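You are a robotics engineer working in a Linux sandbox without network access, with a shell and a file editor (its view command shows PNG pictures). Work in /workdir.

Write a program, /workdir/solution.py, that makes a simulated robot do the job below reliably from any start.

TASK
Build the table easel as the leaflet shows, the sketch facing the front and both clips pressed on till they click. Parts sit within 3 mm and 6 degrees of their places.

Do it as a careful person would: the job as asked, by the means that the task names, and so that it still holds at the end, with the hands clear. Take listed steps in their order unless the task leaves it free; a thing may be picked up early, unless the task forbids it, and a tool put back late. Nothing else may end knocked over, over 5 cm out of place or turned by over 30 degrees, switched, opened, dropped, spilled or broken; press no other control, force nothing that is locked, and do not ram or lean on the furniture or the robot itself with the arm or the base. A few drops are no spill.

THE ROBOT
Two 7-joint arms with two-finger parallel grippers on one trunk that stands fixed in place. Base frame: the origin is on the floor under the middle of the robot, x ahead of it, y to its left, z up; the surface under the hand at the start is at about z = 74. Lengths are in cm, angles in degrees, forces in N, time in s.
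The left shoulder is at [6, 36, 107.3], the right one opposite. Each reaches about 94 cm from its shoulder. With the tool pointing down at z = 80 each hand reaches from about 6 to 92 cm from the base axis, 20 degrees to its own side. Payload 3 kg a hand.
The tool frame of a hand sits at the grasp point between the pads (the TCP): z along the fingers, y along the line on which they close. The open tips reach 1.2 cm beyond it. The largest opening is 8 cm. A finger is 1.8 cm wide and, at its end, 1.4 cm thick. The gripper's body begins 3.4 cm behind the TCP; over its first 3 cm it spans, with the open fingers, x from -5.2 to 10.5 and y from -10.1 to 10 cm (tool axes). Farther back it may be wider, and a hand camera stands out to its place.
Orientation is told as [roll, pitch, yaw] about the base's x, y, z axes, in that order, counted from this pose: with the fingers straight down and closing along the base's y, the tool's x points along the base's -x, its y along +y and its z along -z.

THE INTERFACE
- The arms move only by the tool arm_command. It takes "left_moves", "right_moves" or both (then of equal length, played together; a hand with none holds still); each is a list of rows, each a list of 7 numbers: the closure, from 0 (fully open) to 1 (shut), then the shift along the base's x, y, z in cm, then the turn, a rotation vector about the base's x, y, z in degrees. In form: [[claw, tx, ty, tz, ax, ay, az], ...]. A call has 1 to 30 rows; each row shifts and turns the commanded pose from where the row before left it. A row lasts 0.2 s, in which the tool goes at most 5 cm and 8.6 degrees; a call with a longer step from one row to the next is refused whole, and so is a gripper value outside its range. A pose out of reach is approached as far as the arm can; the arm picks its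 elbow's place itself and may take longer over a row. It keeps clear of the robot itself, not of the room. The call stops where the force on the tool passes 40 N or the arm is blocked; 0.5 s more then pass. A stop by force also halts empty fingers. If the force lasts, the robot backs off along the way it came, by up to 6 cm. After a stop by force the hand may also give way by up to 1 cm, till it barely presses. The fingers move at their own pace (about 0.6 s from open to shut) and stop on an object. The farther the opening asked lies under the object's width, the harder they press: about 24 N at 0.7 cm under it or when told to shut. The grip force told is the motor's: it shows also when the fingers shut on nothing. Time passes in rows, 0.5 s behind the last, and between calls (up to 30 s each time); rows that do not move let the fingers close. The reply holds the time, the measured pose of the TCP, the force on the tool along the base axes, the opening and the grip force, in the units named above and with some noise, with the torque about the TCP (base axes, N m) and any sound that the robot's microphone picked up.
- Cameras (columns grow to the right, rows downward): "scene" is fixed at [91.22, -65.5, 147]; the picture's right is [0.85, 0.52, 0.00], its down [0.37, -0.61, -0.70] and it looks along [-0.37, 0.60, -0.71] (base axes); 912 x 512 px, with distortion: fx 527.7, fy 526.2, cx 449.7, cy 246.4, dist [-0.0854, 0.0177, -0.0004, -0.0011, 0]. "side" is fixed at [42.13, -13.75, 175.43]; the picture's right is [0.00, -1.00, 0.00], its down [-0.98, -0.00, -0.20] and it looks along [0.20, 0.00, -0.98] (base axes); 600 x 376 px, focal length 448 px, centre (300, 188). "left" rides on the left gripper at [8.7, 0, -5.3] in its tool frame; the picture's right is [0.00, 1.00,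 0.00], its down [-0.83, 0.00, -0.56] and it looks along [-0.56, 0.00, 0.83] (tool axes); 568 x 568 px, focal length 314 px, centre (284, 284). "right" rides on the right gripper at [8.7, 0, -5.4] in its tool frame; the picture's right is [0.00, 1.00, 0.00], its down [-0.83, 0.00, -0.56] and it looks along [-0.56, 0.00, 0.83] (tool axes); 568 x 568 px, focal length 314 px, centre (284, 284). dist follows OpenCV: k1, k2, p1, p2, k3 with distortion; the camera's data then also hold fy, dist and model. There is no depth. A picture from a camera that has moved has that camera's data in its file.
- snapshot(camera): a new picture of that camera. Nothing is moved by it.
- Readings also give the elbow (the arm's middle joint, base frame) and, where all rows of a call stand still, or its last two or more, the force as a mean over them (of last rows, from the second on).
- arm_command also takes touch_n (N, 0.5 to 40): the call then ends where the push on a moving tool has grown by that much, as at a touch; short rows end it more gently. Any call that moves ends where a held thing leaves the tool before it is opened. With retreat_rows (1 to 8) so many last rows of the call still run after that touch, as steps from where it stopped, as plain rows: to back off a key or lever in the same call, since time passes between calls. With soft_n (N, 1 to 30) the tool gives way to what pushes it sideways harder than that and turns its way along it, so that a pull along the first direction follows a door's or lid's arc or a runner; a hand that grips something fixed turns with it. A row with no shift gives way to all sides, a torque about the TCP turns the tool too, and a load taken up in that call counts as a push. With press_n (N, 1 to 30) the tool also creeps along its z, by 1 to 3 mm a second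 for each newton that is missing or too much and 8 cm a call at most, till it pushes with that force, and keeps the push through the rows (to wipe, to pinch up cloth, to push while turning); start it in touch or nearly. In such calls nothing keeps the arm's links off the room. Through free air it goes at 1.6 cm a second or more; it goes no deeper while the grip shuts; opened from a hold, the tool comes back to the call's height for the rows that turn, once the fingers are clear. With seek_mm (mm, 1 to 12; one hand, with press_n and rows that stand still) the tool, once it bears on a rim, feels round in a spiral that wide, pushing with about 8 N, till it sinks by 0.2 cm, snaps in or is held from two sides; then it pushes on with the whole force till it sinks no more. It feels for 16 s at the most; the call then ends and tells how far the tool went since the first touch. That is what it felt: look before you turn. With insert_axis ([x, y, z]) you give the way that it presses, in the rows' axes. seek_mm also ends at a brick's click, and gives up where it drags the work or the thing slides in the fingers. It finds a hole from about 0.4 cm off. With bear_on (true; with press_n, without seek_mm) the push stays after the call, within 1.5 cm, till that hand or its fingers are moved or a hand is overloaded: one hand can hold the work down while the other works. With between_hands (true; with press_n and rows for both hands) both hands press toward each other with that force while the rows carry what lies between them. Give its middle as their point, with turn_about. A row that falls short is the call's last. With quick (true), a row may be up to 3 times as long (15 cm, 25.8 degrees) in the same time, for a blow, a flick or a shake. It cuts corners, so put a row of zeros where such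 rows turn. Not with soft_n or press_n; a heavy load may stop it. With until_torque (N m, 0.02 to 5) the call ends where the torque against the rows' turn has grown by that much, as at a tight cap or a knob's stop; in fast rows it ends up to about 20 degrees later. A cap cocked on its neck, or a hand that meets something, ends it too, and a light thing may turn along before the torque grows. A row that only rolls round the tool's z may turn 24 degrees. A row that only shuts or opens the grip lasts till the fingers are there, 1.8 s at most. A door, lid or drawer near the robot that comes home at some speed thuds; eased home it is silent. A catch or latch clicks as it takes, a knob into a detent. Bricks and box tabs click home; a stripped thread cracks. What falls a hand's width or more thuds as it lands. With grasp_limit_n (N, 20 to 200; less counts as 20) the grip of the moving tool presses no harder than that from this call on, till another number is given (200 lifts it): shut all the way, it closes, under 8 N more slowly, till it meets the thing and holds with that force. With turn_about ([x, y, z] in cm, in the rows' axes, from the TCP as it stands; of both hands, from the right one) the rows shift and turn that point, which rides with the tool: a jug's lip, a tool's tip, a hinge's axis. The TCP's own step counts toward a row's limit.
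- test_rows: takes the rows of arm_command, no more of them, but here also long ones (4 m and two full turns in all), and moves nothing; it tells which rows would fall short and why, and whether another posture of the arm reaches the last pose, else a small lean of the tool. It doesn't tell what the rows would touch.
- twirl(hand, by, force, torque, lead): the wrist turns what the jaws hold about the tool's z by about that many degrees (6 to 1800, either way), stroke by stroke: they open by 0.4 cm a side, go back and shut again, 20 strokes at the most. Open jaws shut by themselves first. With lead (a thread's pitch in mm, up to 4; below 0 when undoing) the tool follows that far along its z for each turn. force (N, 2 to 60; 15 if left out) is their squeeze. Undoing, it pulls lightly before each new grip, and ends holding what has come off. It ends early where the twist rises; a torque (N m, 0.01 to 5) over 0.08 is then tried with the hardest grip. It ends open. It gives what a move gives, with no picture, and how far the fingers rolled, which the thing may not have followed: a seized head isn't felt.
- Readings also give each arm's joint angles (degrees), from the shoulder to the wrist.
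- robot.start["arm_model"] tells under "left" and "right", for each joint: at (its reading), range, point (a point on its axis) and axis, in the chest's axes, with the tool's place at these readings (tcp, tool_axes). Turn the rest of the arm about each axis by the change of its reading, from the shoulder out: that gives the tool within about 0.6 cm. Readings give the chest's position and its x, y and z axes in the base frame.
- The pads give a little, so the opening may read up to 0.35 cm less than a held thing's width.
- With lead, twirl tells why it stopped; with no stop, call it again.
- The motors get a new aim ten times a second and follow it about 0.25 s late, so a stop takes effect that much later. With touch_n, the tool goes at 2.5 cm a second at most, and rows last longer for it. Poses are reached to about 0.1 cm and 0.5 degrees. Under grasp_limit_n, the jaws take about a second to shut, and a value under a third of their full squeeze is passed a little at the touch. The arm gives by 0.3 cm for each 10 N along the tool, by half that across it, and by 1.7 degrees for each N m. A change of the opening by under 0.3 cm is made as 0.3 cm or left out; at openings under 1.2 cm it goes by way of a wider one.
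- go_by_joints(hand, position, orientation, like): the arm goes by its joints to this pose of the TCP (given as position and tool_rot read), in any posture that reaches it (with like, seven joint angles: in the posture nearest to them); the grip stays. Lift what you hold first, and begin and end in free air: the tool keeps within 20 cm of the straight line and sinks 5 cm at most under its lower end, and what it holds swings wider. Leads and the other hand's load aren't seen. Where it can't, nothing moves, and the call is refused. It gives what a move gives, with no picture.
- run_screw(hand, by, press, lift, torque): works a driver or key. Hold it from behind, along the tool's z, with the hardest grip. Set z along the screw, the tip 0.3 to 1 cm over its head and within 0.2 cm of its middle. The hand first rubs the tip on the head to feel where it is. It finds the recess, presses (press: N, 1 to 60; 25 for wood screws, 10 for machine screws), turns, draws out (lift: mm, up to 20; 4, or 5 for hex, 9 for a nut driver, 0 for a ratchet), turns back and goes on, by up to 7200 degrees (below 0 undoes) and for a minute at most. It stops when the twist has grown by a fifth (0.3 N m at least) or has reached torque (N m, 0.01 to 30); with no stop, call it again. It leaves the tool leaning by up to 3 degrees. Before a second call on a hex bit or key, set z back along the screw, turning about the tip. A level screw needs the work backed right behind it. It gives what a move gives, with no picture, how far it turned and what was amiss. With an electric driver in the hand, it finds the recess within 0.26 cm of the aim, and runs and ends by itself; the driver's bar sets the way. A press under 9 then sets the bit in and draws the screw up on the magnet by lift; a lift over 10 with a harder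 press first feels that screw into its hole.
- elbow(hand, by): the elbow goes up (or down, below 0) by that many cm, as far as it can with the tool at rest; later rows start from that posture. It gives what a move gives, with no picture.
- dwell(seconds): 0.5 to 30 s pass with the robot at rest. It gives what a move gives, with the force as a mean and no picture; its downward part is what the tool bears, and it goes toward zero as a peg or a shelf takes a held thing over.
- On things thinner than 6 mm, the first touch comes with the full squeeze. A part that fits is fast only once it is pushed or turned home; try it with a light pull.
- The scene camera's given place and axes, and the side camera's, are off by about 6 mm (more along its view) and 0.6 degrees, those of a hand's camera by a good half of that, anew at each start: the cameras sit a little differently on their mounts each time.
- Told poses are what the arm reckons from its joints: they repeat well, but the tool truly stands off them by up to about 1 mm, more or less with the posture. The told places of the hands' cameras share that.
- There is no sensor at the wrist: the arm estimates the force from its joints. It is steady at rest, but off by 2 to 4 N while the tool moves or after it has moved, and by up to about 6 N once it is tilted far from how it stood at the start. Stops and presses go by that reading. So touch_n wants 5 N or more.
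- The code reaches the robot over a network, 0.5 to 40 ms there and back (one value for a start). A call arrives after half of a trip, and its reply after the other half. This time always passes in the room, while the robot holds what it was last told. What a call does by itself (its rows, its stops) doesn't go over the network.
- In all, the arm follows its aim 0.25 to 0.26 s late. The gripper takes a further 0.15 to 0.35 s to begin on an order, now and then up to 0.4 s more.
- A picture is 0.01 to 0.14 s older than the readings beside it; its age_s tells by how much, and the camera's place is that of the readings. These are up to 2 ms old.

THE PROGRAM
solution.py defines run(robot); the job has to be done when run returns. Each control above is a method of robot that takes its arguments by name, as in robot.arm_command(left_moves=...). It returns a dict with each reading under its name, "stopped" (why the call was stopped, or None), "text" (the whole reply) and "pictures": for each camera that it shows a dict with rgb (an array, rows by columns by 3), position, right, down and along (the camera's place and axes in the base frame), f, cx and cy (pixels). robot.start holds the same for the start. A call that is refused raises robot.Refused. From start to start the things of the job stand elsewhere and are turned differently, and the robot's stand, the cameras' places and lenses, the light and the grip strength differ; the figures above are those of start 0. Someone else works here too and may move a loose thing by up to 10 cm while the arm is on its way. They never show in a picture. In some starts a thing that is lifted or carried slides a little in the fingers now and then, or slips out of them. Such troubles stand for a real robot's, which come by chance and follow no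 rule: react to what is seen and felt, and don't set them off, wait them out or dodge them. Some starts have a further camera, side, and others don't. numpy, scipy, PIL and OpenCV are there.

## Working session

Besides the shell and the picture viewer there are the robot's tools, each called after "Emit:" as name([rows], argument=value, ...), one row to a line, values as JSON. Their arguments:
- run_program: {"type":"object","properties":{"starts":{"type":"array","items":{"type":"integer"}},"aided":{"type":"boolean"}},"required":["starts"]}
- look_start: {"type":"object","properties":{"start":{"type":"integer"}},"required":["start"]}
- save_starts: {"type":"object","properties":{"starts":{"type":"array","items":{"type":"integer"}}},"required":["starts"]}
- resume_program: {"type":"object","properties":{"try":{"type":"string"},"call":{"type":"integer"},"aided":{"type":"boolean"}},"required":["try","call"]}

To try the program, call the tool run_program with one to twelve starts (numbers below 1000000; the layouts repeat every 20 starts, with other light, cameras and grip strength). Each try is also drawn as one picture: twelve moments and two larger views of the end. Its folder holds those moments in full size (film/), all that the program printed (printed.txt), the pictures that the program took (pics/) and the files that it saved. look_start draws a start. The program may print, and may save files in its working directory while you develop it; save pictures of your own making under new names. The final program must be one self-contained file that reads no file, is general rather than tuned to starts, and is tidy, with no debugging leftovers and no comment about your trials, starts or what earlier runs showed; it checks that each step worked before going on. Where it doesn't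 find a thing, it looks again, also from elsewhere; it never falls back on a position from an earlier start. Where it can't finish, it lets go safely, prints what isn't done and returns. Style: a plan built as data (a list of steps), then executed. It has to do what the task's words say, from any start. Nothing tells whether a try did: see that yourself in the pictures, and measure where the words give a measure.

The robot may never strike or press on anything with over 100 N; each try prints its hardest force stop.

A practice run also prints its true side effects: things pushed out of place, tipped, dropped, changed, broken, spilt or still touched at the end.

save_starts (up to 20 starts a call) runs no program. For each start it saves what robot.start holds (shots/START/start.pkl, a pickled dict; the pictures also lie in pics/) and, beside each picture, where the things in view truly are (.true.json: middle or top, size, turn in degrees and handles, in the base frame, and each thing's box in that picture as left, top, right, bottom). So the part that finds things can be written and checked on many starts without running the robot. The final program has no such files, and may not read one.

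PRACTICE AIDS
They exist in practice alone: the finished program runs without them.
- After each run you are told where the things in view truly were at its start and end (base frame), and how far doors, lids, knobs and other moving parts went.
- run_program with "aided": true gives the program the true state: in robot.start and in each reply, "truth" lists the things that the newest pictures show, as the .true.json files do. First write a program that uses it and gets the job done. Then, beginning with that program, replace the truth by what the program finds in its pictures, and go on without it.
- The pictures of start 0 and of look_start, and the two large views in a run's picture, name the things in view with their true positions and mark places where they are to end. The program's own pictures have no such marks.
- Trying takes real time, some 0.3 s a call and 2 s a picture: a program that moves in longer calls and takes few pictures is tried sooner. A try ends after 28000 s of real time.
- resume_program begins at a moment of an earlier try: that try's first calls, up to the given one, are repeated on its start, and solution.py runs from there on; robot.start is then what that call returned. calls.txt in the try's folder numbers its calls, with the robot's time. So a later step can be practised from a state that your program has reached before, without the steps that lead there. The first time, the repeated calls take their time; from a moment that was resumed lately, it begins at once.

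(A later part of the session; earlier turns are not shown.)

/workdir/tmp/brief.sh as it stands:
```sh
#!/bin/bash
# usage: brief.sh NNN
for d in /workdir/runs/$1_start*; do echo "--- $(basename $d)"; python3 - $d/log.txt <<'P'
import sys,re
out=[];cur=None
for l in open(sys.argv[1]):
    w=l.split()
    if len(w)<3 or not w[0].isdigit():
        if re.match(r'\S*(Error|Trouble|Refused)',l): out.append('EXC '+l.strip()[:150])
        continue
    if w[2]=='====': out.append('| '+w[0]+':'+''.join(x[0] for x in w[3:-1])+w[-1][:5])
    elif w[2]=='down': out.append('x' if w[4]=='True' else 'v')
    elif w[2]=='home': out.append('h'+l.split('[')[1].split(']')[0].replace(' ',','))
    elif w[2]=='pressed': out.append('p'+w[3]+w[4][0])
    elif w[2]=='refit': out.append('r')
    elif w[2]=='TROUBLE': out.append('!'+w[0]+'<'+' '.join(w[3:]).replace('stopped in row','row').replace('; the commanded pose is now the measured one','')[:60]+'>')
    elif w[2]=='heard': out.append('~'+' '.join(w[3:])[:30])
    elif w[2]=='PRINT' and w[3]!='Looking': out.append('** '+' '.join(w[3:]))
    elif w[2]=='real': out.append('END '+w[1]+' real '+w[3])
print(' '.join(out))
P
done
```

Emit:
run_program(starts=[44,45,46,47,48,49,50,51,52,53,54,55], aided=true)

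```text
start 44: the program ran to its end; ended at 711 s after 504 calls; force stops 0; side effects: none; picture: runs/037_start44/film.png
truly, at the start (base frame, cm): easel base middle [52.0, 10.3, 75.0], turned 1.0 degrees; easel side middle [60.3, 36.0, 82.1], turned -83.0 degrees; easel side middle [61.3, 28.0, 82.1], turned -83.0 degrees; cross rail middle [39.4, 27.7, 75.4], turned 84.0 degrees; cross rail middle [45.9, 30.1, 76.2], turned -83.0 degrees; pencil ledge middle [43.0, -3.6, 75.1], turned 9.0 degrees; drawing board middle [61.2, -21.7, 82.2], turned -98.0 degrees; stump cup middle [69.2, 7.4, 77.0], turned -131.0 degrees; board clip middle [54.6, -16.8, 77.9], turned -98.0 degrees; board clip middle [53.5, -24.7, 77.9], turned -98.0 degrees; board holder middle [57.2, -21.2, 76.0], turned -98.0 degrees; slotted rack middle [55.8, 31.4, 74.9], turned -83.0 degrees; eraser pack middle [62.0, -37.0, 74.9], turned -83.0 degrees; easel leaflet middle [86.0, 21.0, 87.3], turned -95.0 degrees; brown mailer left inner wall middle [44.6, -41.6, 74.1], turned to 0.0 degrees (shut 90.0, open 0.0); brown mailer left wall top middle [44.6, -44.5, 74.1], turned to 0.0 degrees (shut 90.0, open 0.0)
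truly, at the end (base frame, cm): easel base middle [52.0, 10.3, 75.0], turned 1.0 degrees; easel side middle [55.5, 10.4, 82.3], turned 1.0 degrees; easel side middle [43.5, 10.0, 82.3], turned 1.0 degrees; cross rail middle [49.4, 12.4, 88.4], turned -178.0 degrees; cross rail middle [49.4, 15.0, 78.0], turned 2.0 degrees; pencil ledge middle [49.5, 6.2, 78.9], turned 1.0 degrees; drawing board middle [49.4, 9.6, 86.8], turned 1.0 degrees; stump cup middle [61.1, 13.5, 77.8], turned 92.0 degrees; board clip middle [43.9, 11.9, 93.5], turned 1.0 degrees; board clip middle [54.9, 12.1, 93.5], turned 1.0 degrees; slotted rack middle [55.8, 31.4, 74.9], turned -83.0 degrees; board holder middle [57.2, -21.2, 76.0], turned -98.0 degrees; brown mailer left inner wall middle [44.6, -41.6, 74.1], turned to 0.0 degrees (shut 90.0, open 0.0); brown mailer left wall top middle [44.6, -44.5, 74.1], turned to 0.0 degrees (shut 90.0, open 0.0); eraser pack middle [62.0, -37.0, 74.9], turned -83.0 degrees; brown mailer left outer wall middle [44.6, -47.5, 74.1], turned to -0.0 degrees (shut 90.0, open 0.0)
truly, parts that move: brown mailer left inner wall turns from 90 (shut) to 0 (open) degrees: 0 at the start, 0 to 0 on the way, 0 at the end; brown mailer left wall top turns from 90 (shut) to 0 (open) degrees: 0 at the start, 0 to 0 on the way, 0 at the end; brown mailer left outer wall turns from 90 (shut) to 0 (open) degrees: -0 at the start, -0 to -0 on the way, -0 at the end; brown mailer left lid wing turns from 90 (shut) to 0 (open) degrees: 0 at the start, 0 to 0 on the way, 0 at the end; brown mailer front wall turns from 90 (shut) to 0 (open) degrees: 0 at the start, 0 to 0 on the way, 0 at the end; brown mailer left front ear turns from 90 (shut) to 0 (open) degrees: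 -0 at the start, -0 to -0 on the way, -0 at the end; brown mailer left back ear turns from 90 (shut) to 0 (open) degrees: 0 at the start, 0 to 0 on the way, 0 at the end; brown mailer back wall turns from 90 (shut) to 0 (open) degrees: -0 at the start, -0 to -0 on the way, -0 at the end
The easel is built.

start 45: the program ran to its end; ended at 610 s after 433 calls; force stops 0; side effects: none; picture: runs/037_start45/film.png
truly, at the start (base frame, cm): easel base middle [43.6, 7.3, 75.0], turned -90.0 degrees; easel side middle [52.5, 33.5, 82.1], turned -90.0 degrees; easel side middle [52.5, 25.5, 82.1], turned -90.0 degrees; cross rail middle [61.1, 12.1, 75.4], turned -118.0 degrees; cross rail middle [28.6, 28.9, 75.4], turned 82.0 degrees; pencil ledge middle [31.5, 8.0, 75.1], turned -90.0 degrees; drawing board middle [50.1, -22.1, 82.2], turned -115.0 degrees; stump cup middle [30.8, -14.5, 77.0], turned -38.0 degrees; board clip middle [45.3, -15.4, 77.9], turned -115.0 degrees; board clip middle [41.9, -22.7, 77.9], turned -115.0 degrees; board holder middle [46.5, -20.4, 76.0], turned -115.0 degrees; slotted rack middle [47.5, 29.5, 74.9], turned -90.0 degrees; easel leaflet middle [76.9, 7.9, 87.3], turned -90.0 degrees; eraser pack middle [57.0, -42.0, 74.9], turned -83.0 degrees
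truly, at the end (base frame, cm): easel base middle [43.5, 7.3, 75.0], turned -90.0 degrees; easel side middle [43.5, 15.8, 82.3], turned -90.0 degrees; easel side middle [43.5, 3.8, 82.3], turned -90.0 degrees; cross rail middle [48.3, 9.7, 78.0], turned 90.0 degrees; cross rail middle [45.7, 9.8, 88.4], turned 90.0 degrees; pencil ledge middle [39.5, 9.8, 78.9], turned -90.0 degrees; drawing board middle [42.9, 10.0, 86.8], turned -90.0 degrees; stump cup middle [46.6, -1.9, 77.8], turned -180.0 degrees; board clip middle [45.3, 15.5, 93.5], turned -90.0 degrees; board clip middle [45.3, 4.5, 93.5], turned -90.0 degrees; slotted rack middle [47.5, 29.5, 74.9], turned -90.0 degrees; board holder middle [46.4, -20.4, 76.0], turned -115.0 degrees; eraser pack middle [57.0, -42.0, 74.9], turned -83.0 degrees; brown mailer left inner wall middle [39.6, -46.6, 74.1], turned to 0.0 degrees (shut 90.0, open 0.0)
truly, parts that move: brown mailer left inner wall turns from 90 (shut) to 0 (open) degrees: 0 at the start, 0 to 0 on the way, 0 at the end; brown mailer left wall top turns from 90 (shut) to 0 (open) degrees: 0 at the start, 0 to 0 on the way, 0 at the end; brown mailer left back ear turns from 90 (shut) to 0 (open) degrees: 0 at the start, 0 to 0 on the way, 0 at the end; brown mailer left outer wall turns from 90 (shut) to 0 (open) degrees: -0 at the start, -0 to -0 on the way, -0 at the end; brown mailer left front ear turns from 90 (shut) to 0 (open) degrees: -0 at the start, -0 to -0 on the way, -0 at the end; brown mailer front wall turns from 90 (shut) to 0 (open) degrees: 0 at the start, 0 to 0 on the way, 0 at the end
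The easel is built.

start 46: the program ran to its end; ended at 1026 s after 435 calls; force stops 0; side effects: none; picture: runs/037_start46/film.png
truly, at the start (base frame, cm): easel base middle [54.5, 10.6, 75.0], turned -83.0 degrees; easel side middle [59.2, 37.6, 82.1], turned -90.0 degrees; easel side middle [59.1, 29.6, 82.1], turned -90.0 degrees; cross rail middle [49.2, 33.6, 76.2], turned -90.0 degrees; cross rail middle [37.1, 32.5, 75.4], turned -87.0 degrees; pencil ledge middle [40.2, 1.3, 75.1], turned -100.0 degrees; drawing board middle [71.3, -15.9, 82.2], turned -102.0 degrees; stump cup middle [67.7, 14.9, 77.0], turned 48.0 degrees; board clip middle [65.0, -10.6, 77.9], turned -102.0 degrees; board clip middle [63.4, -18.4, 77.9], turned -102.0 degrees; board holder middle [67.3, -15.1, 76.0], turned -102.0 degrees; slotted rack middle [54.2, 33.6, 74.9], turned -90.0 degrees; eraser pack middle [67.0, -37.0, 74.9], turned -83.0 degrees; brown mailer left inner wall middle [49.6, -41.6, 74.1], turned to 0.0 degrees (shut 90.0, open 0.0); brown mailer left wall top middle [49.6, -44.5, 74.1], turned to 0.0 degrees (shut 90.0, open 0.0); brown mailer left outer wall middle [49.6, -47.5, 74.1], turned to -0.0 degrees (shut 90.0, open 0.0)
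truly, at the end (base frame, cm): easel base middle [54.5, 10.6, 75.0], turned -83.0 degrees; easel side middle [53.5, 19.0, 82.3], turned -83.0 degrees; easel side middle [54.9, 7.1, 82.3], turned -83.0 degrees; cross rail middle [54.6, 24.1, 75.7], turned -173.0 degrees; cross rail middle [37.1, 32.5, 75.4], turned -87.0 degrees; pencil ledge middle [40.2, 1.3, 75.1], turned -100.0 degrees; drawing board middle [71.3, -15.9, 82.2], turned -102.0 degrees; stump cup middle [67.7, 14.9, 77.0], turned 48.0 degrees; board clip middle [65.0, -10.6, 77.9], turned -102.0 degrees; board clip middle [63.4, -18.4, 77.9], turned -102.0 degrees; slotted rack middle [54.2, 33.6, 74.9], turned -90.0 degrees; brown mailer left inner wall middle [49.6, -41.6, 74.1], turned to 0.0 degrees (shut 90.0, open 0.0); brown mailer left wall top middle [49.6, -44.5, 74.1], turned to 0.0 degrees (shut 90.0, open 0.0)
truly, parts that move: brown mailer left inner wall turns from 90 (shut) to 0 (open) degrees: 0 at the start, 0 to 0 on the way, 0 at the end; brown mailer left wall top turns from 90 (shut) to 0 (open) degrees: 0 at the start, 0 to 0 on the way, 0 at the end; brown mailer left outer wall turns from 90 (shut) to 0 (open) degrees: -0 at the start, -0 to -0 on the way, -0 at the end; brown mailer left front ear turns from 90 (shut) to 0 (open) degrees: -0 at the start, -0 to -0 on the way, -0 at the end; brown mailer left back ear turns from 90 (shut) to 0 (open) degrees: 0 at the start, 0 to 0 on the way, 0 at the end; brown mailer front wall turns from 90 (shut) to 0 (open) degrees: 0 at the start, 0 to 0 on the way, 0 at the end
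Not done: low rail, top rail, ledge, board, left clip, right clip, cup.

start 47: the program ran to its end; ended at 715 s after 549 calls; force stops 0; side effects: none; picture: runs/037_start47/film.png
truly, at the start (base frame, cm): easel base middle [49.0, 6.9, 75.0], turned -15.0 degrees; easel side middle [49.7, 34.5, 82.1], turned -91.0 degrees; easel side middle [49.5, 26.5, 82.1], turned -91.0 degrees; cross rail middle [39.6, 30.8, 76.2], turned -91.0 degrees; cross rail middle [27.6, 25.1, 75.4], turned -86.0 degrees; pencil ledge middle [29.3, 5.0, 75.1], turned -91.0 degrees; drawing board middle [57.4, -15.3, 82.2], turned -62.0 degrees; stump cup middle [29.2, -12.8, 77.0], turned 65.0 degrees; board clip middle [49.2, -15.2, 77.9], turned -62.0 degrees; board clip middle [53.0, -22.2, 77.9], turned -62.0 degrees; slotted rack middle [44.6, 30.6, 74.9], turned -91.0 degrees; easel leaflet middle [76.7, 3.5, 87.3], turned -87.0 degrees; board holder middle [53.9, -17.2, 76.0], turned -62.0 degrees; eraser pack middle [57.0, -42.0, 74.9], turned -83.0 degrees
truly, at the end (base frame, cm): easel base middle [49.0, 6.9, 75.0], turned -15.0 degrees; easel side middle [40.8, 9.1, 82.3], turned -15.0 degrees; easel side middle [52.4, 6.0, 82.3], turned -15.0 degrees; cross rail middle [47.2, 9.7, 88.4], turned -15.0 degrees; cross rail middle [47.9, 12.2, 78.0], turned 165.0 degrees; pencil ledge middle [45.5, 3.7, 78.9], turned -15.0 degrees; drawing board middle [46.3, 7.0, 86.8], turned -15.0 degrees; stump cup middle [58.7, 7.4, 77.8], turned 164.0 degrees; board clip middle [41.7, 10.7, 93.5], turned -15.0 degrees; board clip middle [52.3, 7.9, 93.5], turned -15.0 degrees; slotted rack middle [44.6, 30.6, 74.9], turned -91.0 degrees; board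 holder middle [53.9, -17.1, 76.0], turned -62.0 degrees; eraser pack middle [57.0, -42.0, 74.9], turned -83.0 degrees; brown mailer left inner wall middle [39.6, -46.6, 74.1], turned to 0.0 degrees (shut 90.0, open 0.0)
truly, parts that move: brown mailer left inner wall turns from 90 (shut) to 0 (open) degrees: 0 at the start, 0 to 0 on the way, 0 at the end; brown mailer left wall top turns from 90 (shut) to 0 (open) degrees: 0 at the start, 0 to 0 on the way, 0 at the end; brown mailer left back ear turns from 90 (shut) to 0 (open) degrees: 0 at the start, 0 to 0 on the way, 0 at the end; brown mailer left outer wall turns from 90 (shut) to 0 (open) degrees: -0 at the start, -0 to -0 on the way, -0 at the end; brown mailer left front ear turns from 90 (shut) to 0 (open) degrees: -0 at the start, -0 to -0 on the way, -0 at the end; brown mailer front wall turns from 90 (shut) to 0 (open) degrees: 0 at the start, 0 to 0 on the way, 0 at the end; brown mailer left lid wing turns from 90 (shut) to 0 (open) degrees: 0 at the start, 0 to 0 on the way, 0 at the end
The easel is built.

start 48: the program ran to its end; ended at 756 s after 569 calls; force stops 0; side effects: none; picture: runs/037_start48/film.png
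truly, at the start (base frame, cm): easel base middle [65.8, 4.4, 75.0], turned 45.0 degrees; easel side middle [76.4, 34.7, 82.1], turned -90.0 degrees; easel side middle [76.4, 26.7, 82.1], turned -90.0 degrees; cross rail middle [53.7, 33.1, 75.4], turned -66.0 degrees; cross rail middle [61.4, 30.6, 76.2], turned -90.0 degrees; pencil ledge middle [47.5, -9.4, 75.1], turned -87.0 degrees; drawing board middle [81.4, -21.1, 82.2], turned -80.0 degrees; stump cup middle [63.3, -33.1, 77.0], turned 39.0 degrees; board clip middle [73.6, -18.4, 77.9], turned -80.0 degrees; board clip middle [75.0, -26.2, 77.9], turned -80.0 degrees; slotted rack middle [71.4, 30.7, 74.9], turned -90.0 degrees; board holder middle [77.5, -21.8, 76.0], turned -80.0 degrees; brown mailer left inner wall middle [59.6, -46.6, 74.1], turned to 0.0 degrees (shut 90.0, open 0.0); brown mailer left wall top middle [59.6, -49.5, 74.1], turned to 0.0 degrees (shut 90.0, open 0.0); eraser pack middle [77.0, -42.0, 74.9], turned -83.0 degrees; brown mailer left front ear middle [51.1, -52.9, 74.1], turned to -0.0 degrees (shut 90.0, open 0.0)
truly, at the end (base frame, cm): easel base middle [65.8, 4.3, 75.0], turned 45.0 degrees; easel side middle [68.4, 6.8, 82.3], turned 45.0 degrees; easel side middle [59.9, -1.7, 82.3], turned 45.0 degrees; cross rail middle [60.8, 5.9, 78.0], turned 45.0 degrees; cross rail middle [62.6, 4.1, 88.4], turned 45.0 degrees; pencil ledge middle [67.0, -0.3, 78.9], turned 45.0 degrees; drawing board middle [64.6, 2.2, 86.8], turned 45.0 degrees; stump cup middle [70.3, 12.9, 77.8], turned -46.0 degrees; board clip middle [66.8, 7.8, 93.5], turned 45.0 degrees; board clip middle [59.0, 0.0, 93.5], turned 45.0 degrees
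truly, parts that move: brown mailer left inner wall turns from 90 (shut) to 0 (open) degrees: 0 at the start, 0 to 0 on the way, 0 at the end; brown mailer left wall top turns from 90 (shut) to 0 (open) degrees: 0 at the start, 0 to 0 on the way, 0 at the end; brown mailer left front ear turns from 90 (shut) to 0 (open) degrees: -0 at the start, -0 to -0 on the way, -0 at the end; brown mailer left outer wall turns from 90 (shut) to 0 (open) degrees: -0 at the start, -0 to -0 on the way, -0 at the end; brown mailer front wall turns from 90 (shut) to 0 (open) degrees: 0 at the start, 0 to 0 on the way, 0 at the end; brown mailer left lid wing turns from 90 (shut) to 0 (open) degrees: 0 at the start, 0 to 0 on the way, 0 at the end; brown mailer left back ear turns from 90 (shut) to 0 (open) degrees: 0 at the start, 0 to 0 on the way, 0 at the end
The easel is built.

start 49: the program ran to its end; ended at 788 s after 585 calls; force stops 0; side effects: none; picture: runs/037_start49/film.png
truly, at the start (base frame, cm): easel base middle [53.2, -5.1, 75.0], turned -39.0 degrees; easel side middle [58.1, 22.9, 82.1], turned -93.0 degrees; easel side middle [57.7, 15.0, 82.1], turned -93.0 degrees; cross rail middle [71.5, 10.4, 75.4], turned -105.0 degrees; cross rail middle [42.9, 19.6, 76.2], turned -93.0 degrees; pencil ledge middle [34.1, 3.0, 75.1], turned -79.0 degrees; drawing board middle [63.6, -35.1, 82.2], turned -124.0 degrees; stump cup middle [34.4, -11.6, 77.0], turned -107.0 degrees; board clip middle [59.8, -27.8, 77.9], turned -124.0 degrees; board clip middle [55.4, -34.4, 77.9], turned -124.0 degrees; slotted rack middle [52.9, 19.2, 74.9], turned -93.0 degrees; board holder middle [60.2, -32.9, 76.0], turned -124.0 degrees; eraser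 pack middle [62.0, -52.0, 74.9], turned -83.0 degrees; brown mailer left inner wall middle [44.6, -56.6, 74.1], turned to 0.0 degrees (shut 90.0, open 0.0); easel leaflet middle [86.5, 2.0, 87.3], turned -93.0 degrees; brown mailer left back ear middle [53.0, -62.9, 74.1], turned to 0.0 degrees (shut 90.0, open 0.0)
truly, at the end (base frame, cm): easel base middle [53.2, -5.1, 75.0], turned -39.0 degrees; easel side middle [46.6, 0.3, 82.3], turned -39.0 degrees; easel side middle [55.9, -7.4, 82.3], turned -40.0 degrees; cross rail middle [52.7, -1.8, 88.4], turned 140.0 degrees; cross rail middle [54.3, 0.1, 78.0], turned 140.0 degrees; pencil ledge middle [48.7, -6.6, 78.9], turned -39.0 degrees; drawing board middle [50.9, -4.0, 86.8], turned -39.0 degrees; stump cup middle [62.3, -8.6, 77.8], turned -129.0 degrees; board clip middle [48.2, 1.4, 93.5], turned -40.0 degrees; board clip middle [56.7, -5.6, 93.5], turned -40.0 degrees; slotted rack middle [52.9, 19.2, 74.9], turned -93.0 degrees; board holder middle [60.2, -32.9, 76.0], turned -124.0 degrees
truly, parts that move: brown mailer left inner wall turns from 90 (shut) to 0 (open) degrees: 0 at the start, 0 to 0 on the way, 0 at the end; brown mailer left back ear turns from 90 (shut) to 0 (open) degrees: 0 at the start, 0 to 0 on the way, 0 at the end; brown mailer left outer wall turns from 90 (shut) to 0 (open) degrees: -0 at the start, -0 to -0 on the way, -0 at the end; brown mailer left front ear turns from 90 (shut) to 0 (open) degrees: -0 at the start, -0 to -0 on the way, -0 at the end; brown mailer left wall top turns from 90 (shut) to 0 (open) degrees: 0 at the start, 0 to 0 on the way, 0 at the end; brown mailer front wall turns from 90 (shut) to 0 (open) degrees: 0 at the start, 0 to 0 on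 the way, 0 at the end; brown mailer left lid wing turns from 90 (shut) to 0 (open) degrees: 0 at the start, 0 to 0 on the way, 0 at the end
The easel is built.

start 50: the program ran to its end; ended at 724 s after 519 calls; force stops 0; side effects: none; picture: runs/037_start50/film.png
truly, at the start (base frame, cm): easel base middle [49.1, 9.9, 75.0], turned 114.0 degrees; easel side middle [54.3, 38.6, 82.1], turned -90.0 degrees; easel side middle [54.3, 30.6, 82.1], turned -90.0 degrees; cross rail middle [29.2, 22.0, 75.4], turned 71.0 degrees; cross rail middle [39.3, 34.5, 76.2], turned -90.0 degrees; pencil ledge middle [32.5, 2.5, 75.1], turned -92.0 degrees; drawing board middle [47.7, -19.5, 82.2], turned -91.0 degrees; stump cup middle [33.4, -11.1, 77.0], turned 67.0 degrees; board clip middle [40.6, -15.3, 77.9], turned -91.0 degrees; board clip middle [40.3, -23.3, 77.9], turned -91.0 degrees; slotted rack middle [49.3, 34.6, 74.9], turned -90.0 degrees; board holder middle [43.6, -19.4, 76.0], turned -91.0 degrees; easel leaflet middle [75.4, -2.0, 87.3], turned -83.0 degrees; eraser pack middle [57.0, -37.0, 74.9], turned -83.0 degrees
truly, at the end (base frame, cm): easel base middle [49.1, 10.0, 75.0], turned 114.0 degrees; easel side middle [47.8, 13.2, 82.3], turned 114.0 degrees; easel side middle [52.6, 2.2, 82.3], turned 114.0 degrees; cross rail middle [45.8, 5.8, 78.0], turned 114.0 degrees; cross rail middle [48.2, 6.8, 88.4], turned -66.0 degrees; pencil ledge middle [53.9, 9.3, 78.9], turned 114.0 degrees; drawing board middle [50.8, 7.8, 86.8], turned 114.0 degrees; stump cup middle [42.6, 17.2, 77.8], turned -156.0 degrees; board clip middle [46.4, 11.9, 93.5], turned -66.0 degrees; board clip middle [50.8, 1.8, 93.5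], turned 114.0 degrees; board holder middle [43.7, -19.4, 76.0], turned -91.0 degrees; slotted rack middle [49.3, 34.6, 74.9], turned -90.0 degrees; eraser pack middle [57.0, -37.0, 74.9], turned -83.0 degrees; brown mailer left inner wall middle [39.6, -41.6, 74.1], turned to 0.0 degrees (shut 90.0, open 0.0); brown mailer left wall top middle [39.6, -44.5, 74.1], turned to 0.0 degrees (shut 90.0, open 0.0)
truly, parts that move: brown mailer left inner wall turns from 90 (shut) to 0 (open) degrees: 0 at the start, 0 to 0 on the way, 0 at the end; brown mailer left wall top turns from 90 (shut) to 0 (open) degrees: 0 at the start, 0 to 0 on the way, 0 at the end; brown mailer left back ear turns from 90 (shut) to 0 (open) degrees: 0 at the start, 0 to 0 on the way, 0 at the end; brown mailer left lid wing turns from 90 (shut) to 0 (open) degrees: 0 at the start, 0 to 0 on the way, 0 at the end; brown mailer front wall turns from 90 (shut) to 0 (open) degrees: 0 at the start, 0 to 0 on the way, 0 at the end; brown mailer left outer wall turns from 90 (shut) to 0 (open) degrees: -0 at the start, -0 to -0 on the way, -0 at the end; brown mailer left front ear turns from 90 (shut) to 0 (open) degrees: -0 at the start, -0 to -0 on the way, -0 at the end; brown mailer back wall turns from 90 (shut) to 0 (open) degrees: -0 at the start, -0 to -0 on the way, -0 at the end
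The easel is built.

start 51: the program ran to its end; ended at 640 s after 474 calls; force stops 0; side effects: none; picture: runs/037_start51/film.png
truly, at the start (base frame, cm): easel base middle [55.3, -3.9, 75.0], turned -99.0 degrees; easel side middle [72.5, 33.5, 82.1], turned -90.0 degrees; easel side middle [72.5, 25.5, 82.1], turned -90.0 degrees; cross rail middle [49.8, 22.1, 75.4], turned 94.0 degrees; cross rail middle [57.5, 29.5, 76.2], turned -90.0 degrees; pencil ledge middle [81.2, 7.0, 75.1], turned -53.0 degrees; drawing board middle [78.5, -13.7, 82.2], turned -78.0 degrees; stump cup middle [56.5, -27.7, 77.0], turned -168.0 degrees; board clip middle [70.6, -11.3, 77.9], turned -78.0 degrees; board clip middle [72.3, -19.1, 77.9], turned -78.0 degrees; board holder middle [74.6, -14.5, 76.0], turned -78.0 degrees; slotted rack middle [67.5, 29.5, 74.9], turned -90.0 degrees; eraser pack middle [77.0, -42.0, 74.9], turned -83.0 degrees; brown mailer left inner wall middle [59.6, -46.6, 74.1], turned to 0.0 degrees (shut 90.0, open 0.0)
truly, at the end (base frame, cm): easel base middle [55.3, -3.9, 75.0], turned -99.0 degrees; easel side middle [56.6, 4.5, 82.3], turned -99.0 degrees; easel side middle [54.7, -7.4, 82.3], turned -99.0 degrees; cross rail middle [60.4, -2.2, 78.0], turned 81.0 degrees; cross rail middle [57.8, -1.8, 88.4], turned -99.0 degrees; pencil ledge middle [51.7, -0.7, 78.9], turned -99.0 degrees; drawing board middle [55.1, -1.2, 86.8], turned -99.0 degrees; stump cup middle [56.8, -13.5, 77.8], turned 81.0 degrees; board clip middle [58.4, 3.8, 93.5], turned 81.0 degrees; board clip middle [56.6, -7.0, 93.5], turned -100.0 degrees
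truly, parts that move: brown mailer left inner wall turns from 90 (shut) to 0 (open) degrees: 0 at the start, 0 to 0 on the way, 0 at the end; brown mailer left wall top turns from 90 (shut) to 0 (open) degrees: 0 at the start, 0 to 0 on the way, 0 at the end; brown mailer left outer wall turns from 90 (shut) to 0 (open) degrees: -0 at the start, -0 to -0 on the way, -0 at the end; brown mailer left front ear turns from 90 (shut) to 0 (open) degrees: -0 at the start, -0 to -0 on the way, -0 at the end; brown mailer front wall turns from 90 (shut) to 0 (open) degrees: 0 at the start, 0 to 0 on the way, 0 at the end; brown mailer left back ear turns from 90 (shut) to 0 (open) degrees: 0 at the start, 0 to 0 on the way, 0 at the end; brown mailer left lid wing turns from 90 (shut) to 0 (open) degrees: 0 at the start, 0 to 0 on the way, 0 at the end
The easel is built.

start 52: the program ran to its end; ended at 1556 s after 852 calls; force stops 0; side effects: none; picture: runs/037_start52/film.png
truly, at the start (base frame, cm): easel base middle [54.6, 3.5, 75.0], turned -92.0 degrees; easel side middle [66.7, 35.0, 82.1], turned -87.0 degrees; easel side middle [67.0, 27.0, 82.1], turned -87.0 degrees; cross rail middle [56.9, 30.6, 76.2], turned -87.0 degrees; cross rail middle [40.8, 10.6, 75.4], turned -111.0 degrees; pencil ledge middle [47.0, -16.2, 75.1], turned -27.0 degrees; drawing board middle [71.2, -25.5, 82.2], turned -110.0 degrees; stump cup middle [72.4, 5.6, 77.0], turned -140.0 degrees; board clip middle [65.8, -19.3, 77.9], turned -110.0 degrees; board clip middle [63.1, -26.8, 77.9], turned -110.0 degrees; board holder middle [67.5, -24.1, 76.0], turned -110.0 degrees; eraser pack middle [67.0, -42.0, 74.9], turned -83.0 degrees; slotted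 rack middle [61.9, 30.8, 74.9], turned -87.0 degrees; brown mailer left inner wall middle [49.6, -46.6, 74.1], turned to 0.0 degrees (shut 90.0, open 0.0); brown mailer left wall top middle [49.6, -49.5, 74.1], turned to 0.0 degrees (shut 90.0, open 0.0); brown mailer left back ear middle [58.0, -52.9, 74.1], turned to 0.0 degrees (shut 90.0, open 0.0)
truly, at the end (base frame, cm): easel base middle [54.6, 3.5, 75.0], turned -91.0 degrees; easel side middle [54.9, 12.0, 82.3], turned -92.0 degrees; easel side middle [54.6, 0.0, 82.3], turned -92.0 degrees; cross rail middle [56.9, 5.9, 88.4], turned -91.0 degrees; cross rail middle [59.5, 5.9, 78.0], turned -91.0 degrees; pencil ledge middle [50.7, 6.1, 78.9], turned -91.0 degrees; drawing board middle [54.1, 6.2, 86.8], turned -91.0 degrees; stump cup middle [71.1, 2.9, 75.8], turned -162.0 degrees; board clip middle [56.7, 11.6, 93.5], turned -92.0 degrees; board clip middle [56.4, 0.6, 93.5], turned -92.0 degrees; slotted rack middle [61.9, 30.8, 74.9], turned -87.0 degrees; brown mailer left inner wall middle [49.6, -46.6, 74.1], turned to 0.0 degrees (shut 90.0, open 0.0)
truly, parts that move: brown mailer left inner wall turns from 90 (shut) to 0 (open) degrees: 0 at the start, 0 to 0 on the way, 0 at the end; brown mailer left wall top turns from 90 (shut) to 0 (open) degrees: 0 at the start, 0 to 0 on the way, 0 at the end; brown mailer left back ear turns from 90 (shut) to 0 (open) degrees: 0 at the start, 0 to 0 on the way, 0 at the end; brown mailer left front ear turns from 90 (shut) to 0 (open) degrees: -0 at the start, -0 to -0 on the way, -0 at the end; brown mailer front wall turns from 90 (shut) to 0 (open) degrees: 0 at the start, 0 to 0 on the way, 0 at the end; brown mailer left outer wall turns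 from 90 (shut) to 0 (open) degrees: -0 at the start, -0 to -0 on the way, -0 at the end; brown mailer left lid wing turns from 90 (shut) to 0 (open) degrees: 0 at the start, 0 to 0 on the way, 0 at the end
Not done: cup.

start 53: the program ran to its end; ended at 886 s after 609 calls; force stops 0; side effects: none; picture: runs/037_start53/film.png
truly, at the start (base frame, cm): easel base middle [52.0, -8.6, 75.0], turned 78.0 degrees; easel side middle [59.1, 19.8, 82.1], turned -88.0 degrees; easel side middle [59.4, 11.8, 82.1], turned -88.0 degrees; cross rail middle [49.3, 15.4, 76.2], turned -88.0 degrees; cross rail middle [35.7, 16.5, 75.4], turned 114.0 degrees; pencil ledge middle [36.6, -17.5, 75.1], turned -95.0 degrees; drawing board middle [59.6, -35.2, 82.2], turned -57.0 degrees; stump cup middle [40.5, -41.2, 77.0], turned 50.0 degrees; board clip middle [51.4, -35.8, 77.9], turned -57.0 degrees; board clip middle [55.8, -42.5, 77.9], turned -57.0 degrees; board holder middle [56.2, -37.4, 76.0], turned -57.0 degrees; slotted rack middle [54.3, 15.6, 74.9], turned -88.0 degrees; eraser pack middle [62.0, -57.0, 74.9], turned -83.0 degrees; easel leaflet middle [80.9, -20.0, 87.3], turned -98.0 degrees; brown mailer left inner wall middle [44.6, -61.6, 74.1], turned to 0.0 degrees (shut 90.0, open 0.0); brown mailer left wall top middle [44.6, -64.5, 74.1], turned to 0.0 degrees (shut 90.0, open 0.0)
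truly, at the end (base frame, cm): easel base middle [52.0, -8.6, 75.0], turned 78.0 degrees; easel side middle [52.8, -5.1, 82.3], turned 78.0 degrees; easel side middle [50.3, -16.9, 82.3], turned 78.0 degrees; cross rail middle [46.9, -10.0, 78.0], turned -102.0 degrees; cross rail middle [49.4, -10.6, 88.4], turned 78.0 degrees; pencil ledge middle [55.5, -11.8, 78.9], turned 78.0 degrees; drawing board middle [52.2, -11.0, 86.8], turned 78.0 degrees; stump cup middle [51.0, 1.1, 77.8], turned 168.0 degrees; board clip middle [51.0, -5.1, 93.5], turned 78.0 degrees; board clip middle [48.7, -15.9, 93.5], turned -102.0 degrees; slotted rack middle [54.3, 15.6, 74.9], turned -88.0 degrees; board holder middle [56.9, -37.0, 76.0], turned -57.0 degrees
truly, parts that move: brown mailer left inner wall turns from 90 (shut) to 0 (open) degrees: 0 at the start, 0 to 0 on the way, 0 at the end; brown mailer left wall top turns from 90 (shut) to 0 (open) degrees: 0 at the start, 0 to 0 on the way, 0 at the end; brown mailer left front ear turns from 90 (shut) to 0 (open) degrees: -0 at the start, -0 to -0 on the way, -0 at the end; brown mailer left outer wall turns from 90 (shut) to 0 (open) degrees: -0 at the start, -0 to -0 on the way, -0 at the end; brown mailer left back ear turns from 90 (shut) to 0 (open) degrees: 0 at the start, 0 to 0 on the way, 0 at the end; brown mailer left lid wing turns from 90 (shut) to 0 (open) degrees: 0 at the start, 0 to 0 on the way, 0 at the end
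The easel is built.

start 54: the program ran to its end; ended at 924 s after 655 calls; force stops 0; side effects: none; picture: runs/037_start54/film.png
truly, at the start (base frame, cm): easel base middle [54.8, -4.8, 75.0], turned 26.0 degrees; easel side middle [55.9, 24.0, 82.1], turned -88.0 degrees; easel side middle [56.1, 16.0, 82.1], turned -88.0 degrees; cross rail middle [46.0, 19.7, 76.2], turned -88.0 degrees; cross rail middle [41.0, 19.6, 76.2], turned -88.0 degrees; pencil ledge middle [35.4, -4.0, 75.1], turned -98.0 degrees; drawing board middle [58.5, -31.2, 82.2], turned -89.0 degrees; stump cup middle [37.2, -34.7, 77.0], turned -8.0 degrees; board clip middle [51.2, -27.2, 77.9], turned -89.0 degrees; board clip middle [51.3, -35.2, 77.9], turned -89.0 degrees; board holder middle [54.5, -31.2, 76.0], turned -89.0 degrees; slotted rack middle [51.0, 19.9, 74.9], turned -88.0 degrees; eraser pack middle [62.0, -52.0, 74.9], turned -83.0 degrees; easel leaflet middle [83.1, -9.1, 87.3], turned -86.0 degrees; brown mailer left inner wall middle [44.6, -56.6, 74.1], turned to 0.0 degrees (shut 90.0, open 0.0); brown mailer left wall top middle [44.6, -59.5, 74.1], turned to 0.0 degrees (shut 90.0, open 0.0)
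truly, at the end (base frame, cm): easel base middle [54.8, -4.8, 75.0], turned 26.0 degrees; easel side middle [58.0, -3.3, 82.3], turned 26.0 degrees; easel side middle [47.2, -8.6, 82.3], turned 26.0 degrees; cross rail middle [51.6, -4.0, 88.4], turned 26.0 degrees; cross rail middle [50.5, -1.7, 78.0], turned -154.0 degrees; pencil ledge middle [54.4, -9.5, 78.9], turned 26.0 degrees; drawing board middle [52.9, -6.4, 86.8], turned 26.0 degrees; stump cup middle [61.7, 1.9, 77.8], turned 26.0 degrees; board clip middle [56.8, -1.9, 93.5], turned 26.0 degrees; board clip middle [46.9, -6.8, 93.5], turned -154.0 degrees; slotted rack middle [51.1, 19.9, 74.9], turned -88.0 degrees; board holder middle [54.5, -31.2, 76.0], turned -89.0 degrees
truly, parts that move: brown mailer left inner wall turns from 90 (shut) to 0 (open) degrees: 0 at the start, 0 to 0 on the way, 0 at the end; brown mailer left wall top turns from 90 (shut) to 0 (open) degrees: 0 at the start, 0 to 0 on the way, 0 at the end; brown mailer left front ear turns from 90 (shut) to 0 (open) degrees: -0 at the start, -0 to -0 on the way, -0 at the end; brown mailer left outer wall turns from 90 (shut) to 0 (open) degrees: -0 at the start, -0 to -0 on the way, -0 at the end; brown mailer left back ear turns from 90 (shut) to 0 (open) degrees: 0 at the start, 0 to 0 on the way, 0 at the end; brown mailer front wall turns from 90 (shut) to 0 (open) degrees: 0 at the start, 0 to 0 on the way, 0 at the end; brown mailer left lid wing turns from 90 (shut) to 0 (open) degrees: 0 at the start, 0 to 0 on the way, 0 at the end; brown mailer tuck flap turns from 90 (shut) to 0 (open) degrees: -0 at the start, -0 to -0 on the way, -0 at the end
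The easel is built.

start 55: the program ran to its end; ended at 668 s after 465 calls; force stops 0; side effects: none; picture: runs/037_start55/film.png
truly, at the start (base frame, cm): easel base middle [61.8, 3.4, 75.0], turned 96.0 degrees; easel side middle [68.9, 30.2, 82.1], turned -90.0 degrees; easel side middle [69.0, 22.2, 82.1], turned -90.0 degrees; cross rail middle [44.7, 27.1, 75.4], turned 54.0 degrees; cross rail middle [45.6, 7.6, 75.4], turned 61.0 degrees; pencil ledge middle [48.9, -19.6, 75.1], turned -167.0 degrees; drawing board middle [71.6, -29.1, 82.2], turned -85.0 degrees; stump cup middle [79.0, -14.8, 77.0], turned 41.0 degrees; board clip middle [64.1, -25.7, 77.9], turned -85.0 degrees; board clip middle [64.8, -33.7, 77.9], turned -85.0 degrees; board holder middle [67.6, -29.4, 76.0], turned -85.0 degrees; slotted rack middle [63.9, 26.2, 74.9], turned -90.0 degrees; eraser pack middle [72.0, -47.0, 74.9], turned -83.0 degrees; easel leaflet middle [94.0, 3.5, 87.3], turned -88.0 degrees; brown mailer left inner wall middle [54.6, -51.6, 74.1], turned to 0.0 degrees (shut 90.0, open 0.0); brown mailer left wall top middle [54.6, -54.5, 74.1], turned to 0.0 degrees (shut 90.0, open 0.0)
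truly, at the end (base frame, cm): easel base middle [61.8, 3.4, 75.0], turned 96.0 degrees; easel side middle [61.5, 6.8, 82.3], turned 96.0 degrees; easel side middle [62.8, -5.1, 82.3], turned 96.0 degrees; cross rail middle [59.9, 0.6, 88.4], turned -84.0 degrees; cross rail middle [57.4, 0.4, 78.0], turned -84.0 degrees; pencil ledge middle [66.1, 1.2, 78.9], turned 96.0 degrees; drawing board middle [62.7, 0.9, 86.8], turned 96.0 degrees; stump cup middle [57.8, 12.2, 77.8], turned 6.0 degrees; board clip middle [59.7, 6.1, 93.5], turned -83.0 degrees; board clip middle [60.9, -4.8, 93.5], turned 96.0 degrees; slotted rack middle [63.9, 26.2, 74.9], turned -90.0 degrees
truly, parts that move: brown mailer left inner wall turns from 90 (shut) to 0 (open) degrees: 0 at the start, 0 to 0 on the way, 0 at the end; brown mailer left wall top turns from 90 (shut) to 0 (open) degrees: 0 at the start, 0 to 0 on the way, 0 at the end; brown mailer left back ear turns from 90 (shut) to 0 (open) degrees: 0 at the start, 0 to 0 on the way, 0 at the end; brown mailer left front ear turns from 90 (shut) to 0 (open) degrees: -0 at the start, -0 to -0 on the way, -0 at the end; brown mailer front wall turns from 90 (shut) to 0 (open) degrees: 0 at the start, 0 to 0 on the way, 0 at the end; brown mailer left outer wall turns from 90 (shut) to 0 (open) degrees: -0 at the start, -0 to -0 on the way, -0 at the end; brown mailer left lid wing turns from 90 (shut) to 0 (open) degrees: 0 at the start, 0 to 0 on the way, 0 at the end
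The easel is built.
```

```bash
cd /workdir; tmp/brief.sh 037 | sed 's/ h[-0-9.,]*//g; s/~snap //g'; grep -h TRUE runs/037_*/log.txt | cut -c1-260
```

```text
--- 037_start44
| 20:lside r v | 59:rside r v | 98:lrail v v v v | 153:trail v v v v | 208:ledge v v | 253:board v | 293:lclip r v v p18T | 338:rclip r r v v p18T | 383:cup !393<the fingers did not get round the part> | 422:cup | 443:cup v ** The easel is built. END 710s real 1239.02
--- 037_start45
| 20:rside v | 59:lside v | 97:lrail v v v v | 154:trail v v v v v | 213:ledge v v r | 248:board r v r | 279:lclip r v v p18T | 329:rclip v v p18T | 370:cup v ** The easel is built. END 610s real 1145.67
--- 037_start46
| 20:rside r v | 59:lside r r v | 97:lrail ~thud !112<row 18 (leftand): theeld thing left the tool> | 145:lrail !145<no grip leads from where the rail is to its seat> | 167:lrail !167<no grip leads from where the rail is to its seat> | 189:lrail !189<no grip leads from where the rail is to its seat> | 211:lrail !211<no grip leads from where the rail is to its seat> | 233:lrail !233<no grip leads from where the rail is to its seat> | 255:lrail !255<no grip leads from where the rail is to its seat> | 277:lrail !277<no grip leads from where the rail is to its seat> | 299:lrail !299<no grip leads from where the rail is to its seat> | 321:lrail !321<no grip leads from where the rail is to its seat> | 343:lrail !343<no grip leads from where the rail is to its seat> | 365:lrail !365<no grip leads from where the rail is to its seat> | 387:lrail !387<no grip leads from where the rail is to its seat> | 409:lrail !409<no grip leads from where the rail is to its seat> ** Not done: low rail, top rail, ledge, board, left clip, right clip, cup. END 1026s real 2174.47
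--- 037_start47
| 20:rside v | 51:lside r x x x x x x x x x x x x x x x x x !154<the part does not go in> | 166:lside v | 186:lrail v v v v | 242:trail v v v v | 298:ledge v v | 341:board r v | 380:lclip v v v p18F p30F r p18T r | 441:rclip r v v p18T r | 486:cup r r r r v ** The easel is built. END 715s real 1313.1
--- 037_start48
| 20:lside v | 59:rside v | 97:lrail v v v v v | 158:trail v v v v v | 220:ledge r v v r | 265:board r v | 304:rclip v v r v p18F p30F p18F p30F p18F p30F p18F p30F !374<the part does not go in> | 389:rclip r v v v v r v v v p18T r | 461:lclip r v v p18T | 507:cup v ** The easel is built. END 756s real 1413.29
--- 037_start49
| 20:rside v | 59:lside v | 97:lrail v v v v | 152:trail v v v v v v v | 225:ledge v v | 269:board v | 299:lclip v v p18T | 342:rclip v v r v p18F p30F r p18F p30F r p18F p30F r r p18F p30F r v v v v v v v v v r !466<the part does not go in> | 480:rclip r v v p18T r | 522:cup r v r ** The easel is built. END 788s real 1503.53
--- 037_start50
| 20:lside r v | 60:rside v | 100:lrail v v v v v | 150:trail v v v v r v v v | 224:ledge !229<the part is not where it was> | 258:ledge v v | 303:board v | 342:rclip v x v p18T | 402:lclip v v p18T r | 456:cup v ** The easel is built. END 724s real 1347.57
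--- 037_start51
| 20:rside v | 59:lside v | 97:lrail r v v v v v v v | 170:trail r v v v v v | 232:ledge r v v | 278:board v | 317:lclip v v p18T | 362:rclip v v p18T | 410:cup v ** The easel is built. END 640s real 1203.8
--- 037_start52
| 20:rside v | 59:lside v | 97:lrail v v v v | 153:trail r v r v v v | 209:ledge !223<row 5 (rightand): theeld thing left the tool> | 256:ledge v r x v v r v v r v v v | 343:board v r | 381:lclip !392<row 4 (rightand): theeld thing left the tool> | 425:lclip r v v p18T | 470:rclip r v v p18T | 518:cup ~thud !532<row 6 (leftand): theeld thing left the tool> | 562:cup !562<no grip leads from where the cup is to its seat> | 584:cup !584<no grip leads from where the cup is to its seat> | 606:cup !606<no grip leads from where the cup is to its seat> | 628:cup !628<no grip leads from where the cup is to its seat> | 650:cup !650<no grip leads from where the cup is to its seat> | 672:cup !672<no grip leads from where the cup is to its seat> | 694:cup !694<no grip leads from where the cup is to its seat> | 716:cup !716<no grip leads from where the cup is to its seat> | 738:cup !738<no grip leads from where the cup is to its seat> | 760:cup !760<no grip leads from where the cup is to its seat> | 782:cup !782<no grip leads from where the cup is to its seat> | 804:cup !804<no grip leads from where the cup is to its seat> | 826:cup !826<no grip leads from where the cup is to its seat> ** Not done: cup. END 1556s real 2489.59
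--- 037_start53
| 20:lside v | 59:rside v | 97:lrail v v v v v v | 164:trail !178<row 8 (rightand): theeld thing left the tool> | 213:trail | 242:trail v v v v | 287:ledge v v | 332:board v | 371:rclip !376<the part is not where it was> | 408:rclip v v p18T | 457:lclip v v p18T | 507:cup !512<the part is not where it was> | 544:cup v ** The easel is built. END 886s real 1484.48
--- 037_start54
| 20:lside r v | 59:rside v | 101:lrail !115<row 1 (leftand): theeld thing left the tool> | 148:lrail v v v v v v | 214:trail v v v v | 270:ledge v v v v | 325:board r v | 363:rclip r v r v v p18T | 420:lclip v v p18T | 470:cup !479<the fingers did not get round the part> | 508:cup r !524<there is no room for theand at the seat> | 537:cup r | 548:cup ~thud !560<row 13 (rightand): theeld thing left the tool> | 591:cup v ** The easel is built. END 924s real 1550.58
--- 037_start55
| 20:lside v | 59:rside v | 97:lrail v v v v | 151:trail v x v v v | 213:ledge v v | 259:board r v | 299:rclip v v p18T | 347:lclip v v p18T r | 402:cup r r v ** The easel is built. END 668s real 1234.11
504 710s TRUE les [0.03 -0.04 0.03] ris [0.03 0.05 -0.01] lor [0.04 -0.01 -0.01] tor [0.01 0.04 0] lel [-0.09 -0.06 -0.02] bob [-0.07 -0.1 -0.03] lec [0.02 0.1 -0.1] ric [0.02 0.01 -0.14] cuc [-0.01 -0.02 -0.05]
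433 610s TRUE les [0.03 0.01 0.04] ris [0.03 0.01 -0.01] lor [0.12 0.01 0.01] tor [0.06 0.02 0.01] lel [0.02 -0.04 -0.04] bob [-0.15 -0.11 -0.03] lec [-0.12 0.02 -0.09] ric [-0.12 0.01 -0.13] cuc [0.02 0.1 -0.04]
435 1026s TRUE les [0.04 -0.03 0] ris [0.02 0 0] lor [-10.9 -3.16 -2.3] tor [-10.9 -0.56 -12.7] lel [10.1 -11.32 -3.85] bob [30.75 14.13 -4.64] lec [30.26 6.2 -15.72] ric [19.26 6.2 -15.72] cuc [-11.96 10.61 -0.8]
549 715s TRUE les [0.03 -0.03 0.02] ris [0.04 0 -0.01] lor [0.07 0.02 0.02] tor [0.07 0.01 0.01] lel [-0.03 -0.06 -0.05] bob [-0.1 -0.16 -0.04] lec [0.01 -0.08 -0.09] ric [-0.02 -0.02 -0.12] cuc [0.05 0 -0.02]
569 756s TRUE les [0.08 -0.04 0] ris [0.1 -0.04 0] lor [0.09 -0.12 -0.02] tor [0.09 -0.03 -0.01] lel [0.09 -0.13 -0.04] bob [0.16 -0.12 -0.04] lec [0.14 0.03 -0.13] ric [0.17 0.03 -0.12] cuc [0.06 -0.09 -0.01]
585 788s TRUE les [-0.03 0.02 0] ris [0.04 -0.04 0] lor [0.05 -0.07 -0.02] tor [0.02 0.08 -0.01] lel [-0.03 -0.05 -0.04] bob [0.02 -0.09 -0.04] lec [0 0.11 -0.13] ric [0.02 0.09 -0.12] cuc [0.05 0.08 -0.01]
519 724s TRUE les [-0.04 -0.05 0.01] ris [-0.04 -0.08 0] lor [-0.01 -0.08 -0.01] tor [-0.05 -0.05 0] lel [-0.07 -0.15 -0.04] bob [-0.18 -0.17 -0.04] lec [-0.17 -0.02 -0.11] ric [-0.15 -0.05 -0.12] cuc [0.01 0.06 -0.02]
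474 640s TRUE les [0.01 -0.06 0.01] ris [0.06 -0.01 0] lor [0 -0.04 -0.01] tor [0.04 -0.05 0] lel [-0.07 -0.11 -0.04] bob [-0.12 -0.14 -0.04] lec [-0.08 0.04 -0.11] ric [-0.13 0.01 -0.12] cuc [0.03 0.05 -0.02]
852 1556s TRUE les [0.01 0.07 0.01] ris [0.01 0.1 -0.01] lor [-0.03 0.03 0] tor [0.06 0.03 0] lel [0.02 -0.02 -0.05] bob [-0.17 -0.1 -0.04] lec [-0.13 0.07 -0.11] ric [-0.12 0.07 -0.12] cuc [-9.05 13.51 -2]
609 886s TRUE les [0.04 -0.08 0.01] ris [0.1 -0.05 0] lor [0.07 -0.11 0] tor [0.02 -0.07 0] lel [0.11 -0.14 -0.05] bob [0.21 -0.22 -0.04] lec [0.2 -0.11 -0.11] ric [0.24 -0.09 -0.12] cuc [0.08 0.01 -0.01]
655 924s TRUE les [0.02 -0.04 0.02] ris [0.05 -0.05 -0.01] lor [0.02 -0.11 0] tor [0.01 -0.04 0] lel [0.08 -0.08 -0.04] bob [0.12 -0.1 -0.03] lec [0.07 -0.08 -0.1] ric [0.11 -0.05 -0.13] cuc [-0.04 -0.02 -0.02]
465 668s TRUE les [-0.07 -0.12 -0.01] ris [-0.1 -0.1 0.01] lor [-0.02 -0.12 0.02] tor [-0.1 -0.07 0] lel [-0.15 -0.11 -0.07] bob [-0.1 -0.21 -0.05] lec [-0.09 -0.12 -0.12] ric [-0.12 -0.09 -0.11] cuc [-0.03 0.02 0.03]
```

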